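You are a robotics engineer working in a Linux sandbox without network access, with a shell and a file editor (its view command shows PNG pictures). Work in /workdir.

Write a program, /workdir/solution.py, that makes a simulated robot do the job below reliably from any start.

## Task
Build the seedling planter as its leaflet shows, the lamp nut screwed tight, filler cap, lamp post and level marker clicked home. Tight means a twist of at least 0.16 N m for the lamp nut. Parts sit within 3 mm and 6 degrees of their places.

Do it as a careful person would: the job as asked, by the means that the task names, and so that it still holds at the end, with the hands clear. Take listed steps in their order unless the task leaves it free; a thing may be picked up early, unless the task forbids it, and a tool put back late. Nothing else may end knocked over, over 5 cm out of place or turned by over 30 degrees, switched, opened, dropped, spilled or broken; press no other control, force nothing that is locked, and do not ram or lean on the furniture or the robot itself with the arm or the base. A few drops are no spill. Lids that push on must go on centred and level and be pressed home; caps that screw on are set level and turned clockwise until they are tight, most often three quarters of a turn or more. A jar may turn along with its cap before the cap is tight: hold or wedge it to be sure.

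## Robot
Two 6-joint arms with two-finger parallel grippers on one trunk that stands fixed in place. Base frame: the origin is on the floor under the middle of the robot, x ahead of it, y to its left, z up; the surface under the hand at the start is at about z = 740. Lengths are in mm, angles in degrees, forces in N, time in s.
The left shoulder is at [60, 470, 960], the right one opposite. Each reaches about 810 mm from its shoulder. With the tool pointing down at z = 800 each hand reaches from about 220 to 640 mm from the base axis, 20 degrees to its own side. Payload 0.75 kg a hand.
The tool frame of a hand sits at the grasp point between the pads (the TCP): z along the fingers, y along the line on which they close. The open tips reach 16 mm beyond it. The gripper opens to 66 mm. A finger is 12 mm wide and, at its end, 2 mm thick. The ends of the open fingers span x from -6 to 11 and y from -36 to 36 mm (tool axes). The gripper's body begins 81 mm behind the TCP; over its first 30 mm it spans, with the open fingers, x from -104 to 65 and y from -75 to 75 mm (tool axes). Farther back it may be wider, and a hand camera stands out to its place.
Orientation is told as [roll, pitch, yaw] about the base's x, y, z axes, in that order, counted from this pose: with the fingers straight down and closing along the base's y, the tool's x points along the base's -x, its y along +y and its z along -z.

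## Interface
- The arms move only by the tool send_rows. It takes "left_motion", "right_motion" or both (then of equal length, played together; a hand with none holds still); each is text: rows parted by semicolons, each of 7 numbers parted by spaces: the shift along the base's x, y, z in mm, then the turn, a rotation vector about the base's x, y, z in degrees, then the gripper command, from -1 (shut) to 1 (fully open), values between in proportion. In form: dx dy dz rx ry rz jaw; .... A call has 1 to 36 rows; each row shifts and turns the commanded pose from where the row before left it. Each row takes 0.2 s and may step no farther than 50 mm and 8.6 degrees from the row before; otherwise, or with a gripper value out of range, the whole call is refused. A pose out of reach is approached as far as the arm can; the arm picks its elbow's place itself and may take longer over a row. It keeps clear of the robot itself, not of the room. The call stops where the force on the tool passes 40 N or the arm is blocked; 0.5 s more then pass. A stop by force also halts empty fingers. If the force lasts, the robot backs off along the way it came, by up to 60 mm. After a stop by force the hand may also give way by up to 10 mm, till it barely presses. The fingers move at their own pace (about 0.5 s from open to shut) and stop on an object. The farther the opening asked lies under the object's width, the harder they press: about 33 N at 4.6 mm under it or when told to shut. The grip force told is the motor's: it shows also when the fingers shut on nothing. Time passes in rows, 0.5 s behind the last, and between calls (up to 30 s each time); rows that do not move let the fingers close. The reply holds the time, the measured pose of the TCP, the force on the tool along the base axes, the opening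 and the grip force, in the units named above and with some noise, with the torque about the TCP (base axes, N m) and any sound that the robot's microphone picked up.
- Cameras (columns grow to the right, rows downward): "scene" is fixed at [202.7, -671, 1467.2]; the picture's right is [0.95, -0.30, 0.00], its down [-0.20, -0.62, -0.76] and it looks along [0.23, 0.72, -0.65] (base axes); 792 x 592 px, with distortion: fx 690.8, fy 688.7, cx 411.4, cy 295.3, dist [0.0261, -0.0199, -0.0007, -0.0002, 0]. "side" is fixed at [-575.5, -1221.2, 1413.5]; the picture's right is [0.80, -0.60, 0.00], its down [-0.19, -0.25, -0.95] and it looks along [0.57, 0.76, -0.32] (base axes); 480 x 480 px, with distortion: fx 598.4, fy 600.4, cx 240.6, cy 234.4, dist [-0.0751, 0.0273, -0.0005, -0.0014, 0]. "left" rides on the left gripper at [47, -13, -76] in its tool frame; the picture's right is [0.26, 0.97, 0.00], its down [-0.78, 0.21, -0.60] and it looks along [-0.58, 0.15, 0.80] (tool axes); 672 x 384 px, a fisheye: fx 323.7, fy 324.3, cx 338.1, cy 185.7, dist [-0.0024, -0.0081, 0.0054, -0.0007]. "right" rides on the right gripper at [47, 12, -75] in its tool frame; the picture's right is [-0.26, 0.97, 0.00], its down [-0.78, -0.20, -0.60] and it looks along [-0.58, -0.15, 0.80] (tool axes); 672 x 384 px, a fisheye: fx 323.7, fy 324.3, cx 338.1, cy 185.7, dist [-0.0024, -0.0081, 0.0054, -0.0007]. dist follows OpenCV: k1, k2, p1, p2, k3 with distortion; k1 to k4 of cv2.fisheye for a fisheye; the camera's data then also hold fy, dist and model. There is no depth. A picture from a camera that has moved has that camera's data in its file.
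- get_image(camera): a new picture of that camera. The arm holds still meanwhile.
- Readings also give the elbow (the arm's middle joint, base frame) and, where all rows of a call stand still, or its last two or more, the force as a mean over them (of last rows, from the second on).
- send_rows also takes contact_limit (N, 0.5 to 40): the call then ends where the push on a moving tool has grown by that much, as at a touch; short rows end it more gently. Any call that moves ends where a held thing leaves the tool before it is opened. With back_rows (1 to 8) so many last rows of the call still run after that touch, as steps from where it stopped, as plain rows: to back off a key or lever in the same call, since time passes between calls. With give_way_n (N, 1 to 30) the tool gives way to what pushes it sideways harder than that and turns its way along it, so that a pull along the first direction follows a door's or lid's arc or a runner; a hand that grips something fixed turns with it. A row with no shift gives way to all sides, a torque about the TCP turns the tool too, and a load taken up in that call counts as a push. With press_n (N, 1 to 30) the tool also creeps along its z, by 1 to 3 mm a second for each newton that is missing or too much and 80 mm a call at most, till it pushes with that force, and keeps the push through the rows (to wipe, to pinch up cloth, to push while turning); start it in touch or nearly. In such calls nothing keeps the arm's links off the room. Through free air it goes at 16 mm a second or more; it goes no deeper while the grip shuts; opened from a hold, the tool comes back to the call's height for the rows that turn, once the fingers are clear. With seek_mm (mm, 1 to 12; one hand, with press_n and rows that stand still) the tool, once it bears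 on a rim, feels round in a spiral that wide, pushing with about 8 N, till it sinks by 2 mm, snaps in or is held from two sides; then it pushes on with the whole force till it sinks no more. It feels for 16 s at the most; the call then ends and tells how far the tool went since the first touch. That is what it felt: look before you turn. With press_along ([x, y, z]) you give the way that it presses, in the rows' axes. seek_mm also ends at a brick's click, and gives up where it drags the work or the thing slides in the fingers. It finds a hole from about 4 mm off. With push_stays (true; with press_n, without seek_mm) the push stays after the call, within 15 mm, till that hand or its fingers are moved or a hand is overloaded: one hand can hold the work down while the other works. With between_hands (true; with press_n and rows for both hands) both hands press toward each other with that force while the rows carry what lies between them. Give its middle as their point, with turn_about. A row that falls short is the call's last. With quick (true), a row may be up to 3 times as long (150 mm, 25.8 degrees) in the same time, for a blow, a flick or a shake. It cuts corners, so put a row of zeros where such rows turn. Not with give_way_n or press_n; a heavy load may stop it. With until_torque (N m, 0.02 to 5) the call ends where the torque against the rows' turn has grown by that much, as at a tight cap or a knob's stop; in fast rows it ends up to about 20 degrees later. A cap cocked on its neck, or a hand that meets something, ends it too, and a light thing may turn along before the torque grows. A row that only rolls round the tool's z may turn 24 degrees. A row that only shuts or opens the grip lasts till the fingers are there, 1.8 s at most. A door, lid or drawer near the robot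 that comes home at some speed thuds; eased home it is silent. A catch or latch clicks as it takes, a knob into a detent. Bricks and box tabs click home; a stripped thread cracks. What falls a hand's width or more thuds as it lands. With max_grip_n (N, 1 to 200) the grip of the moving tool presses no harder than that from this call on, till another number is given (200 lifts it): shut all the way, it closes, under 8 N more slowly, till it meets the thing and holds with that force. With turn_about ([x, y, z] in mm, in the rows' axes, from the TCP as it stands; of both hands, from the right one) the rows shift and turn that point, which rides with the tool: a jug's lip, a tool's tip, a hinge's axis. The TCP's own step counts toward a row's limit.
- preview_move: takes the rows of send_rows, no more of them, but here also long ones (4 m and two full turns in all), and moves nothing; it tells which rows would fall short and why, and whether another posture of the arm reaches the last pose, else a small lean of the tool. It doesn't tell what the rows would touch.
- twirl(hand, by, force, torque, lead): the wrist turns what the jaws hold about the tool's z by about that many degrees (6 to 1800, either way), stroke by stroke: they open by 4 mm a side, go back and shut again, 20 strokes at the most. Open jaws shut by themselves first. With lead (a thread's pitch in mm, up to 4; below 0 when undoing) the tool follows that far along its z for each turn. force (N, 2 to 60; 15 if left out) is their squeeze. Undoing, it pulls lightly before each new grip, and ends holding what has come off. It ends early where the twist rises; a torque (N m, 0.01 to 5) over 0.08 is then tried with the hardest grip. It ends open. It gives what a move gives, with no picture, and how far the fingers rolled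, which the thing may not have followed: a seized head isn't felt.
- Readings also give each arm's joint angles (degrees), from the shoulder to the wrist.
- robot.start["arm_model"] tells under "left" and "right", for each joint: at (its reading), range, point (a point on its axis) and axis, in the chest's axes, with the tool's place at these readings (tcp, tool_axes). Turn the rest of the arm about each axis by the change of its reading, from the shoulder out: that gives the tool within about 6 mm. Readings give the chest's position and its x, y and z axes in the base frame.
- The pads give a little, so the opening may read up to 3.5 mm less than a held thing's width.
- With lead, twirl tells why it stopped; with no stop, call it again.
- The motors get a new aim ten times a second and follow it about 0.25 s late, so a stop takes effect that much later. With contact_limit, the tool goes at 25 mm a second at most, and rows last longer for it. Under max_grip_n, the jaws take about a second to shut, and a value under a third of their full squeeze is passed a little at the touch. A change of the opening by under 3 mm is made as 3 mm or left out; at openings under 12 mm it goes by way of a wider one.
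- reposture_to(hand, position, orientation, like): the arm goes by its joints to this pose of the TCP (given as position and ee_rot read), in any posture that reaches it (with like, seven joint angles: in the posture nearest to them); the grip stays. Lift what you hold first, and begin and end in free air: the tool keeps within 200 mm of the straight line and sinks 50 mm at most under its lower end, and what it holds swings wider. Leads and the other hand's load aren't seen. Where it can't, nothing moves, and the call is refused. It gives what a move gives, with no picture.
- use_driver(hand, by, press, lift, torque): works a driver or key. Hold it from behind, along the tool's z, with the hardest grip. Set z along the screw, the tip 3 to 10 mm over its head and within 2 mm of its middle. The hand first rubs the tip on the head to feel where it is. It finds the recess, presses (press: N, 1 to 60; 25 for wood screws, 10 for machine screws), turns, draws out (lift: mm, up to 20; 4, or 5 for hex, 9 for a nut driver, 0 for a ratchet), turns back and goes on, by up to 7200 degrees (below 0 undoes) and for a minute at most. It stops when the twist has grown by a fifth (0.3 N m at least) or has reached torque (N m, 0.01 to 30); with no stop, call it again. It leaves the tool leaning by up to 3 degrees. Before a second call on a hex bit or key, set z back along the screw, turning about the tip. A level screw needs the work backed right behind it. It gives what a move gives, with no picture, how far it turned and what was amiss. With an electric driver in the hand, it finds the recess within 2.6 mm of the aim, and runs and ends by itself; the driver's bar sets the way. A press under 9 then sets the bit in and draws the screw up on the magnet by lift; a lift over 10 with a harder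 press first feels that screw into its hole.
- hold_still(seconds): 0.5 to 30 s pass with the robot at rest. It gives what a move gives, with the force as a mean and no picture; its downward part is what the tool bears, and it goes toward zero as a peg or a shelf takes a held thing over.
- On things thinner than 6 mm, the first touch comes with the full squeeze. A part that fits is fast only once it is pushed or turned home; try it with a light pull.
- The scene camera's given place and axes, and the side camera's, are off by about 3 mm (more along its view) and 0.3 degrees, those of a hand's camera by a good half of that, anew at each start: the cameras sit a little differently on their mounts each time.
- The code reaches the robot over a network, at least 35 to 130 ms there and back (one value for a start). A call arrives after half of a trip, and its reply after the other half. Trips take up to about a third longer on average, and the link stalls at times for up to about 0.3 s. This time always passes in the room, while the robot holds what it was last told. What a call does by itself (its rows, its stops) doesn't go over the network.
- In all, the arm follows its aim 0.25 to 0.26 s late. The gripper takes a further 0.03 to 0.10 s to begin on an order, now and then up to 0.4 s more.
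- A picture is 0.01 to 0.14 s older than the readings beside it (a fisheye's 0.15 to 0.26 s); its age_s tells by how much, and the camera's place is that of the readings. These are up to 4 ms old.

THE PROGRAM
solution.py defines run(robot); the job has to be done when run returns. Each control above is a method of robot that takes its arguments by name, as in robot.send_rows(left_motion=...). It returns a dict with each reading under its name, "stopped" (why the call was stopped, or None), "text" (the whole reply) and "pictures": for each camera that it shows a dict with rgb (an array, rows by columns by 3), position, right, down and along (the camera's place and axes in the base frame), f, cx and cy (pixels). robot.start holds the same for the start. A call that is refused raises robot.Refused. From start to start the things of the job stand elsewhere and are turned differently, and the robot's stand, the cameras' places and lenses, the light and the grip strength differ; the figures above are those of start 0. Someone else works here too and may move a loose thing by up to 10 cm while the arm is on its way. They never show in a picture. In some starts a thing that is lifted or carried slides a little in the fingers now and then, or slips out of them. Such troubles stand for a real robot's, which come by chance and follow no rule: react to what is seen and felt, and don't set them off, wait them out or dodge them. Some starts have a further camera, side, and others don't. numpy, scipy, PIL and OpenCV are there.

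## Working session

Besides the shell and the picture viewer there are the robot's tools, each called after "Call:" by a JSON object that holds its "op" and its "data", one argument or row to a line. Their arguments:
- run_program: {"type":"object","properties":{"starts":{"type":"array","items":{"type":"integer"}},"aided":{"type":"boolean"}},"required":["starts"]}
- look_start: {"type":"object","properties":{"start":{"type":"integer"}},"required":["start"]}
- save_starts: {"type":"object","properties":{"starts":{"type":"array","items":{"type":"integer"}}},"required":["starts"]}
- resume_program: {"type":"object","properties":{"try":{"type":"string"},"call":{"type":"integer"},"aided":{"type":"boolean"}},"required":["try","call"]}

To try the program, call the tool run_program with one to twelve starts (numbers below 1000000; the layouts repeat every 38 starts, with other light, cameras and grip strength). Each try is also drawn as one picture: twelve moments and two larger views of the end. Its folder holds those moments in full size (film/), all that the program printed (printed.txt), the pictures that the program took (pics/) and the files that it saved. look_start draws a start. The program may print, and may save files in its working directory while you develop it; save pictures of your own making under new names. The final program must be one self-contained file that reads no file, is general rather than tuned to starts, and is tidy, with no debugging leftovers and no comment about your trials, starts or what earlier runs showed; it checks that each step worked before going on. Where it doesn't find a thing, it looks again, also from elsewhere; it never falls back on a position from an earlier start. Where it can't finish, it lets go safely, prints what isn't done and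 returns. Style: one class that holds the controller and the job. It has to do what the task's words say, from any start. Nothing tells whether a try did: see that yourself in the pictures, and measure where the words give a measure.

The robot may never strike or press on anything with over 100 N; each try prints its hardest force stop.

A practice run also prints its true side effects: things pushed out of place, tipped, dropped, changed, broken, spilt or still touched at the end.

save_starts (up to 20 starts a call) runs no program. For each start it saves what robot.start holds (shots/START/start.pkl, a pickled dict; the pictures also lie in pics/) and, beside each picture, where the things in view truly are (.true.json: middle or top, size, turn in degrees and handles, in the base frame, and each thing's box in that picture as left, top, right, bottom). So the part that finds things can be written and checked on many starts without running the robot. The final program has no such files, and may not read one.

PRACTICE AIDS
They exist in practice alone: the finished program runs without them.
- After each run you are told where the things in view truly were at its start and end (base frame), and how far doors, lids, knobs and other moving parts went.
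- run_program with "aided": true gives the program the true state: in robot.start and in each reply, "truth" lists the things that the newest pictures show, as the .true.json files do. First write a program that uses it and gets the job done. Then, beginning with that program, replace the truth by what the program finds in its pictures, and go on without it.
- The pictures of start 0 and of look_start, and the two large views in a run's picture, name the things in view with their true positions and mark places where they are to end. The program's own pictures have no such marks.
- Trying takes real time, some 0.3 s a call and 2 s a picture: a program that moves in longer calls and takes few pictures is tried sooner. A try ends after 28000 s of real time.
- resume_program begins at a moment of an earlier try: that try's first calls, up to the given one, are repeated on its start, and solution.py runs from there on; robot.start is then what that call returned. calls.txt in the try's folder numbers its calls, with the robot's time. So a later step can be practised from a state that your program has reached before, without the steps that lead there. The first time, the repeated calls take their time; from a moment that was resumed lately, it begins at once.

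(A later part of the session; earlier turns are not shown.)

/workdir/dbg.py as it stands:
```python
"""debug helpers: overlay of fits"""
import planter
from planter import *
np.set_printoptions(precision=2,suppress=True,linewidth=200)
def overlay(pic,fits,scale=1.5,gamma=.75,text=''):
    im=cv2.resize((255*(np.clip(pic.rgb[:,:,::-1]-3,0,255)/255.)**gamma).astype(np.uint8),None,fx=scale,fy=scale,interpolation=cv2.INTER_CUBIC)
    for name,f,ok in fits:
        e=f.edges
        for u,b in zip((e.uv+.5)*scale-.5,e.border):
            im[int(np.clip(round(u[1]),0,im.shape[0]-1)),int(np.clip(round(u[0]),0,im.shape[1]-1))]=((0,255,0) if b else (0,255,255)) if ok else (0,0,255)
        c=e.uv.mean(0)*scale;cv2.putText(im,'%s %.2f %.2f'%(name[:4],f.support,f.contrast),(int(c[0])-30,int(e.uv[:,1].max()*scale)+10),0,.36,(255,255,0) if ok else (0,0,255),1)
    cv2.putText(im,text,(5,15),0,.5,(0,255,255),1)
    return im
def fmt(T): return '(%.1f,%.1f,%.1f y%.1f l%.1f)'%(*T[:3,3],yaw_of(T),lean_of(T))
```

View /workdir/v/a.png

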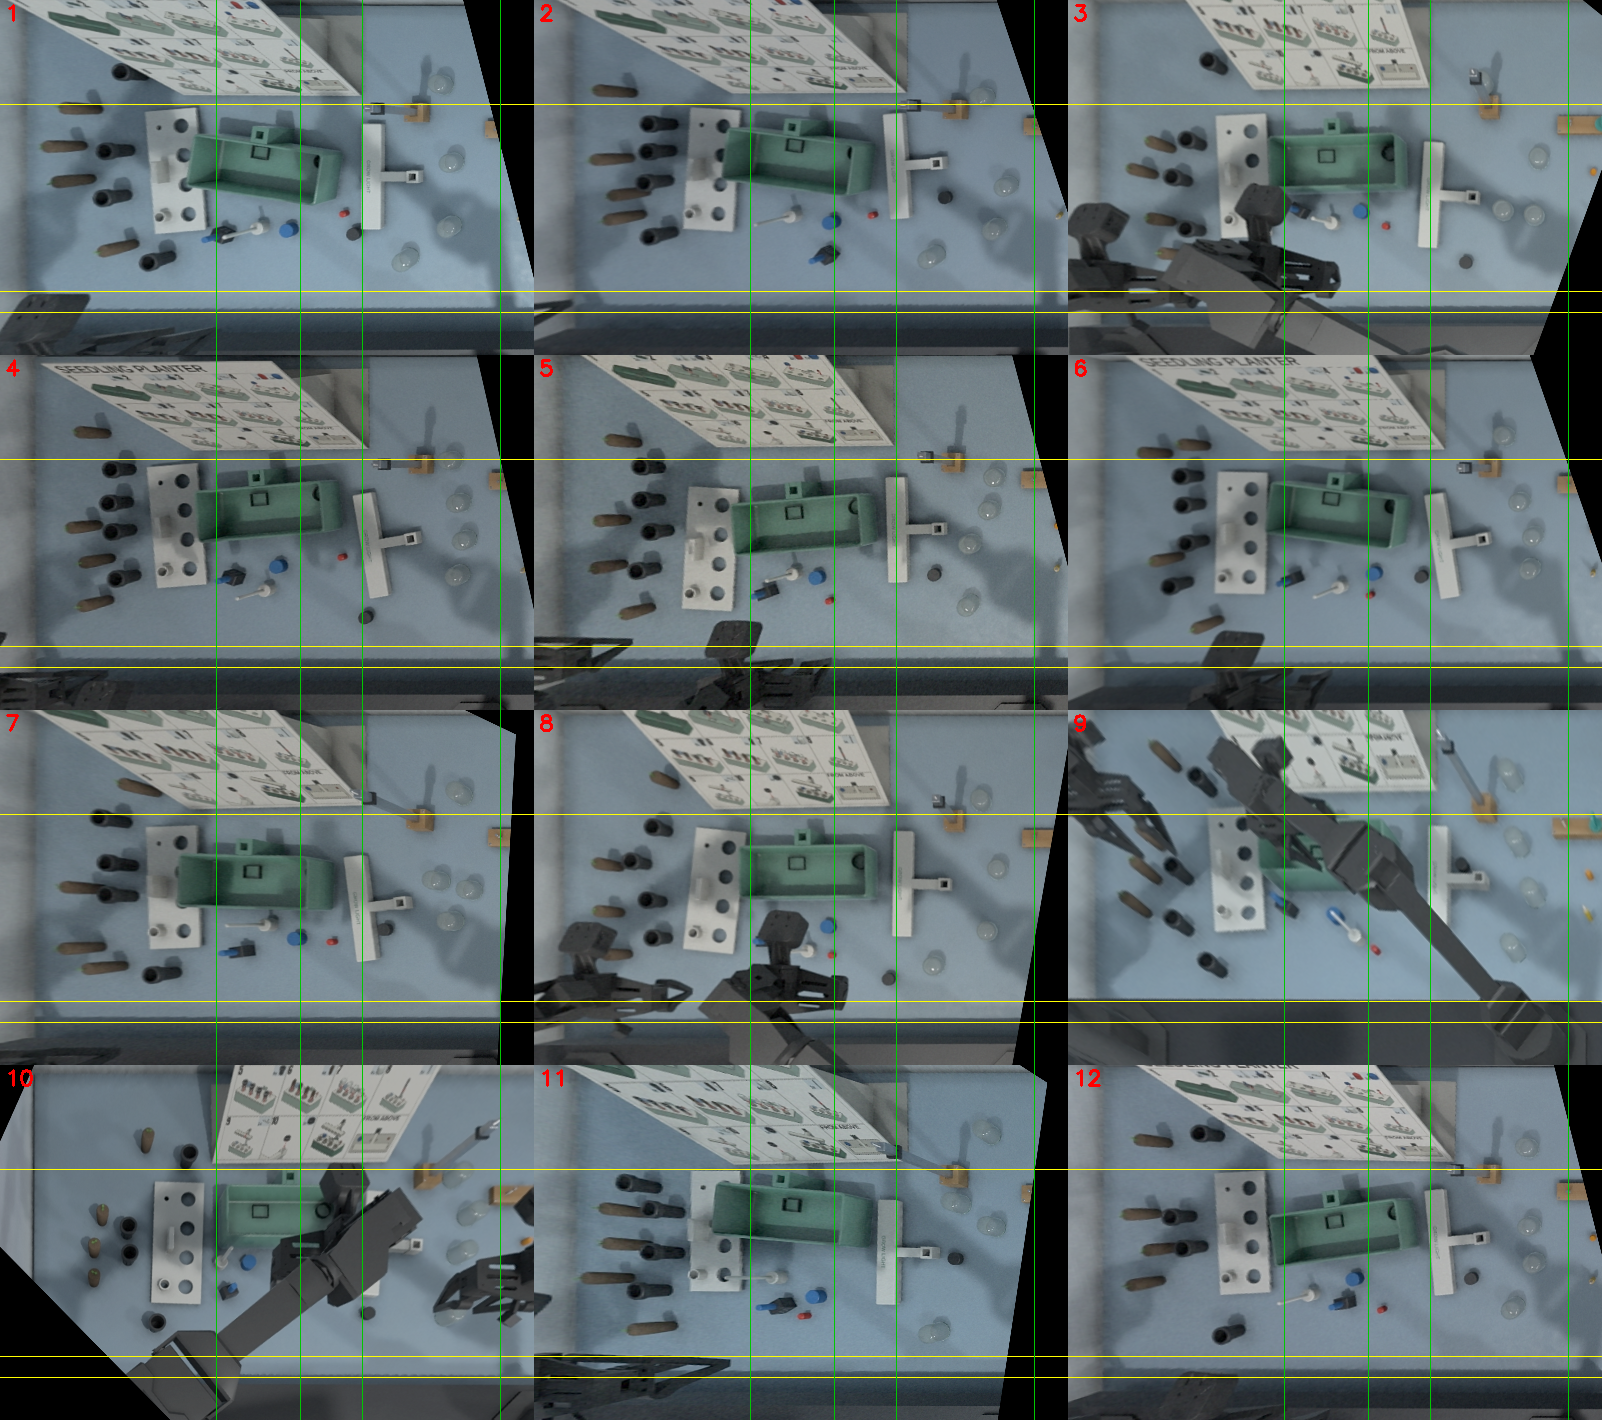

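```bash
cd /workdir && ls -la . src v runs && cat build.sh && cat solution.py && cat devrun.py
```

```text
.:
total 180
drwxr-xr-x  9 agent agent  4096 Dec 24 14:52 .
drwxr-xr-x 22 root  root   4096 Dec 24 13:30 ..
drwxr-xr-x  2 agent agent  4096 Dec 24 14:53 __pycache__
-rw-r--r--  1 agent agent  7238 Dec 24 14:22 ba.py
-rwxr-xr-x  1 agent agent    57 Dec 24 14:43 build.sh
-rw-r--r--  1 agent agent   908 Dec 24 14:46 dbg.py
-rw-r--r--  1 agent agent  1449 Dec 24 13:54 dev.py
-rw-r--r--  1 agent agent  4213 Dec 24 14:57 devrun.py
-rw-r--r--  1 agent agent 15426 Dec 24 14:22 geo.py
-rw-r--r--  1 agent agent 13118 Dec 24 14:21 geo_old.py
-rw-r--r--  1 agent agent  1572 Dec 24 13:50 kin.py
-rw-r--r--  1 agent agent  2651 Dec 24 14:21 models.py
drwxr-xr-x  2 agent agent  4096 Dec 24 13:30 pics
-rw-r--r--  1 agent agent 64243 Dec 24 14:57 planter.py
drwxr-xr-x  7 agent agent  4096 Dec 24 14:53 runs
drwxr-xr-x 40 agent agent  4096 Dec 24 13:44 shots
-rw-r--r--  1 agent agent   213 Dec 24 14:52 solution.py
drwxr-xr-x  2 agent agent  4096 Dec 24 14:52 src
drwxr-xr-x  3 agent agent  4096 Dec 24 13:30 start0
drwxr-xr-x  2 agent agent  4096 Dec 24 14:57 v
-rw-r--r--  1 agent agent  1844 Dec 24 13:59 vis.py

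runs:
total 28
drwxr-xr-x 7 agent agent 4096 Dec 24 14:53 .
drwxr-xr-x 9 agent agent 4096 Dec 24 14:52 ..
drwxr-xr-x 4 agent agent 4096 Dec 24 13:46 003_start1
drwxr-xr-x 4 agent agent 4096 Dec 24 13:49 004_start1
drwxr-xr-x 4 agent agent 4096 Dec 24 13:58 005_start1
drwxr-xr-x 4 agent agent 4096 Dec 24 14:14 006_start1
drwxr-xr-x 5 agent agent 4096 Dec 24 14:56 007_start1

src:
total 88
drwxr-xr-x 2 agent agent  4096 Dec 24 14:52 .
drwxr-xr-x 9 agent agent  4096 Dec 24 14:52 ..
-rw-r--r-- 1 agent agent 10254 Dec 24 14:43 1_geo.py
-rw-r--r-- 1 agent agent 14273 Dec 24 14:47 2_eye.py
-rw-r--r-- 1 agent agent  8785 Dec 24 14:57 3_models.py
-rw-r--r-- 1 agent agent 14079 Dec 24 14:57 4_class.py
-rw-r--r-- 1 agent agent  8493 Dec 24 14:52 5_plan.py
-rw-r--r-- 1 agent agent  8359 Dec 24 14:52 6_job.py

v:
total 41576
drwxr-xr-x 2 agent agent    4096 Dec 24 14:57 .
drwxr-xr-x 9 agent agent    4096 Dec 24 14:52 ..
-rw-r--r-- 1 agent agent  505863 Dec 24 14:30 a.jpg
-rw-r--r-- 1 agent agent 3010239 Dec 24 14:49 a.png
-rw-r--r-- 1 agent agent     746 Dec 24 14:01 a1.py
-rw-r--r-- 1 agent agent  511283 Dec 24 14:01 b.jpg
-rw-r--r-- 1 agent agent 4698215 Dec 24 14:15 b.png
-rw-r--r-- 1 agent agent  145991 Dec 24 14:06 b1.pkl
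-rw-r--r-- 1 agent agent    1060 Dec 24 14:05 b1.py
-rw-r--r-- 1 agent agent  146008 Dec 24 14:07 b2.pkl
-rw-r--r-- 1 agent agent     917 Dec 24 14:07 b2.py
-rw-r--r-- 1 agent agent    3413 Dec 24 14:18 c1.pkl
-rw-r--r-- 1 agent agent    1887 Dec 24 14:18 c1.py
-rw-r--r-- 1 agent agent    2178 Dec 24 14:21 c2.py
-rw-r--r-- 1 agent agent   15464 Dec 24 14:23 c3.pkl
-rw-r--r-- 1 agent agent    1690 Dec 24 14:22 c3.py
-rw-r--r-- 1 agent agent   15651 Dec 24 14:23 c4.pkl
-rw-r--r-- 1 agent agent    1033 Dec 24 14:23 c4.py
-rw-r--r-- 1 agent agent     755 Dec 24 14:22 col.py
-rw-r--r-- 1 agent agent    3999 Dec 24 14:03 fing.py
-rw-r--r-- 1 agent agent     855 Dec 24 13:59 g1.py
-rw-r--r-- 1 agent agent    1598 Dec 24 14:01 g2.py
-rw-r--r-- 1 agent agent    1275 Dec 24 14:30 hand.py
-rw-r--r-- 1 agent agent    1554 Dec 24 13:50 k1.py
-rw-r--r-- 1 agent agent     674 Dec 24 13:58 k2.py
-rw-r--r-- 1 agent agent     420 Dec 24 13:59 k3.py
-rw-r--r-- 1 agent agent    2340 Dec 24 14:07 k4.py
-rw-r--r-- 1 agent agent    2485 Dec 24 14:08 k5.py
-rw-r--r-- 1 agent agent    2680 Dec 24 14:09 k6.py
-rw-r--r-- 1 agent agent    1322 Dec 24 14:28 k7.py
-rw-r--r-- 1 agent agent     758 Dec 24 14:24 k8.py
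-rw-r--r-- 1 agent agent    1500 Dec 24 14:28 k9.py
-rw-r--r-- 1 agent agent    1835 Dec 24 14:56 lag.py
-rw-r--r-- 1 agent agent    1841 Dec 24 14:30 lay.py
-rw-r--r-- 1 agent agent   95280 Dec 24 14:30 layouts.pkl
-rw-r--r-- 1 agent agent     875 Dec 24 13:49 m.py
-rw-r--r-- 1 agent agent    3776 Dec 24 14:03 mounts.npy
-rw-r--r-- 1 agent agent  768814 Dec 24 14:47 o00.png
-rw-r--r-- 1 agent agent  805153 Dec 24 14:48 o01.png
-rw-r--r-- 1 agent agent  758359 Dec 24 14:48 o02.png
-rw-r--r-- 1 agent agent  752176 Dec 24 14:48 o03.png
-rw-r--r-- 1 agent agent  776603 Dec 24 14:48 o04.png
-rw-r--r-- 1 agent agent  770405 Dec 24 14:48 o05.png
-rw-r--r-- 1 agent agent  773601 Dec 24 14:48 o06.png
-rw-r--r-- 1 agent agent  716119 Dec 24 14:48 o07.png
-rw-r--r-- 1 agent agent  722679 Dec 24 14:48 o08.png
-rw-r--r-- 1 agent agent  716887 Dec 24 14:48 o09.png
-rw-r--r-- 1 agent agent  727969 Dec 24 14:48 o10.png
-rw-r--r-- 1 agent agent  731490 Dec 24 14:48 o11.png
-rw-r--r-- 1 agent agent  699265 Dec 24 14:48 o12.png
-rw-r--r-- 1 agent agent  726025 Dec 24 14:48 o13.png
-rw-r--r-- 1 agent agent  790663 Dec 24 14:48 o14.png
-rw-r--r-- 1 agent agent  727443 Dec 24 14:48 o15.png
-rw-r--r-- 1 agent agent  809038 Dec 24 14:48 o16.png
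-rw-r--r-- 1 agent agent  805647 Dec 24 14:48 o17.png
-rw-r--r-- 1 agent agent  813381 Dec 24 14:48 o18.png
-rw-r--r-- 1 agent agent  754803 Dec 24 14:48 o19.png
-rw-r--r-- 1 agent agent  762143 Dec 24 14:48 o20.png
-rw-r--r-- 1 agent agent  755156 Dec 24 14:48 o21.png
-rw-r--r-- 1 agent agent  769624 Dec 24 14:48 o22.png
-rw-r--r-- 1 agent agent  777745 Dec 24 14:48 o23.png
-rw-r--r-- 1 agent agent  789474 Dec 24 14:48 o24.png
-rw-r--r-- 1 agent agent  775355 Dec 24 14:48 o25.png
-rw-r--r-- 1 agent agent  759236 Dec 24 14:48 o26.png
-rw-r--r-- 1 agent agent  753019 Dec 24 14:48 o27.png
-rw-r--r-- 1 agent agent  765036 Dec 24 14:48 o28.png
-rw-r--r-- 1 agent agent  740683 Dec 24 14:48 o29.png
-rw-r--r-- 1 agent agent  731994 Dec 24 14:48 o30.png
-rw-r--r-- 1 agent agent  755699 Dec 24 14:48 o31.png
-rw-r--r-- 1 agent agent  755050 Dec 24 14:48 o32.png
-rw-r--r-- 1 agent agent  766589 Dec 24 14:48 o33.png
-rw-r--r-- 1 agent agent  769018 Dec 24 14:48 o34.png
-rw-r--r-- 1 agent agent  784933 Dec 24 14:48 o35.png
-rw-r--r-- 1 agent agent  770143 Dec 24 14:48 o36.png
-rw-r--r-- 1 agent agent  777024 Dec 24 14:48 o37.png
-rw-r--r-- 1 agent agent    1616 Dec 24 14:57 replay.py
-rw-r--r-- 1 agent agent  668201 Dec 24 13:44 sheet0.jpg
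-rw-r--r-- 1 agent agent  735128 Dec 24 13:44 sheet12.jpg
-rw-r--r-- 1 agent agent  656914 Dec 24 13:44 sheet18.jpg
-rw-r--r-- 1 agent agent  673732 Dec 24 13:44 sheet24.jpg
-rw-r--r-- 1 agent agent  665525 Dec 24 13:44 sheet30.jpg
-rw-r--r-- 1 agent agent  230237 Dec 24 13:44 sheet36.jpg
-rw-r--r-- 1 agent agent  632313 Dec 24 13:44 sheet6.jpg
-rw-r--r-- 1 agent agent     740 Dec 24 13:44 stats.py
-rw-r--r-- 1 agent agent     309 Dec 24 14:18 t.py
-rw-r--r-- 1 agent agent    1142 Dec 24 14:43 t1.py
-rw-r--r-- 1 agent agent    1439 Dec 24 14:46 t2.py
-rw-r--r-- 1 agent agent     692 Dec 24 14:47 t3.py
-rw-r--r-- 1 agent agent     909 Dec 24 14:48 t4.py
-rw-r--r-- 1 agent agent     658 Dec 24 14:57 t5.py
-rw-r--r-- 1 agent agent     786 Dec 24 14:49 top.py
-rw-r--r-- 1 agent agent     745 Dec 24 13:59 z.py
#!/bin/sh
cd /workdir && cat src/[0-9]_*.py > planter.py
import sys;sys.path.insert(0,'/workdir')
from devrun import *
def run(robot):
    b=begin(robot);b.verbose=2
    def f():
        b.survey();b.show();b.checkpoint('survey')
        b.fetch_trough()
    guard(b,f)
"""dev wrapper: logs, overlays, checkpoints"""
import sys,os,json,pickle,time,traceback,importlib
sys.path.insert(0,'/workdir')
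from dbg import *
class Rob:
    def __init__(s,robot,n=0): s.r=robot;s.start=robot.start;s.n=n;s.log=[];s.last=robot.start;s.Refused=robot.Refused;s.truth=robot.start.get('truth')
    def __getattr__(s,name):
        f=getattr(s.r,name)
        def g(**kw):
            t=time.time();r=f(**kw);s.n+=1
            if 'time_s' in r: s.last=r
            if r.get('truth'): s.truth=r['truth']
            s.log.append(dict(n=s.n,name=name,kw=kw,r={k:v for k,v in r.items() if k!='pictures'},dt=time.time()-t,pic={c:{k:v for k,v in p.items() if k!='rgb'} for c,p in r.get('pictures',{}).items()}))
            extra=[l for l in r.get('text','').split('\n') if l and not l.startswith(('time_s','left_','right_','chest')) and 'joints allow' not in l] if name!='get_image' else []
            if r.get('stopped') or extra: print('   #%d'%s.n,name,'STOP' if r.get('stopped') else '',r.get('stopped') or '',extra)
            return r
        return g
class Dev(Builder):
    verbose=1
    def say(s,*a): print('#%d'%s.robot.n,*a,flush=True)
    def photograph(s,h): s.pic=super().photograph(h);s.fits=[];return s.pic
    def match(s,pic,h,t):
        f=super().match(pic,h,t)
        if f: s.fits.append([t.name,f,False])
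        return f
    def absorb(s,h,t,f):
        for e in s.fits:
            if e[1] is f: e[2]=True
        super().absorb(h,t,f)
    def look(s,h,*w,**k):
        was={id(t):s.pose(t) for t in w if t.base is not None};known=[t.known for t in s.things]
        ok=super().look(h,*w,**k);os.makedirs('ov',exist_ok=True)
        fits=[e for e in s.fits if e[2] or e[1].support>.45 or e[0] in [t.name for t in w]]
        cv2.imwrite('ov/%03d.jpg'%s.robot.n,overlay(s.pic,fits,text=str(s.robot.n)),[cv2.IMWRITE_JPEG_QUALITY,92])
        q={}
        for n,f,o in s.fits:
            if n not in q: q[n]='%.2f/%.2f/%d'%(f.support,f.contrast,f.count)
        s.say(' look',h.name[0],' '.join('%s%s[%s] d=%s'%('' if t.seen else '!',t.name,q.get(t.name,''),(difference(was[id(t)],s.pose(t))/[1,1,1,DEGREE,DEGREE,DEGREE]).round(1) if id(t) in was and t.base is not None else '') for t in w),
              *[('+' if t.known else 'LOST ')+t.name for t,k in zip(s.things,known) if k!=t.known])
        pickle.dump(dict(h=h.name,state=s.state()),open('ov/%03d.pkl'%s.robot.n,'wb')) if s.verbose>1 else 0
        return ok
    def drive(s,h,path,free=True,**k):
        q0=h.q;r=super().drive(h,path,free,**k)
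        if s.verbose>1:
            e=forward(h.shoulder,h.q)[0][:3,3]-forward(h.shoulder,path[-1])[0][:3,3]
            s.say('   drive',h.name[0],len(path),'mv',((path[-1]-q0)/DEGREE).round(1),'err',((h.q-path[-1])/DEGREE).round(2),'tcp',e.round(1),'' if free else 'C')
        return r
    def grip(s,h,o): super().grip(h,o);s.say(' grip',o,'gap',h.gap,'F',s.robot.last[h.name+'_grip_force'])
    def pick(s,t,w):
        T=s.pose(t)@w.grasp;s.say('PICK',t.name,fmt(s.pose(t)),w.hand.name,'cost %.1f tilt %.0f'%(w.cost,180-lean_of(T)),(s.joints(w.hand,T)/DEGREE).round(0));return super().pick(t,w)
    def state(s): return {k:v for k,v in s.__dict__.items() if k not in('robot','pic','fits')}
    def checkpoint(s,tag):
        pickle.dump(dict(n=s.robot.n,tag=tag,state=s.state()),open('ck_%03d.pkl'%s.robot.n,'wb'));s.say('CHECKPOINT',tag,'t=%.0f'%s.robot.last['time_s'],'real %.0f'%(time.time()-T0))
    def show(s):
        print('; '.join(t.name+fmt(s.pose(t)) for t in s.things if t.base is not None))
        for h in s.hands: x=s.x[h.slot];print(h.name,'off',x[:6]/DEGREE,'sag',x[6:12]/DEGREE,'shift',x[12:15],'lag',(h.lag[:12]/DEGREE).round(2))
T0=time.time()
def begin(robot,ck=None,cls=Dev):
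    if ck is None: return cls(Rob(robot))
    c=pickle.load(open(ck,'rb'));b=cls.__new__(cls);b.__dict__.update(c['state']);b.robot=Rob(robot,c['n'])
    for t in b.things:
        if t.model is t.kind.model: t.model=KINDS[t.name].model
        t.kind=KINDS[t.name]
    return b
def guard(b,f):
    try: f()
    except Exception: traceback.print_exc(file=sys.stdout)
    finally:
        b.checkpoint('end');b.show();pickle.dump(b.robot.log,open('log.pkl','wb'))
```

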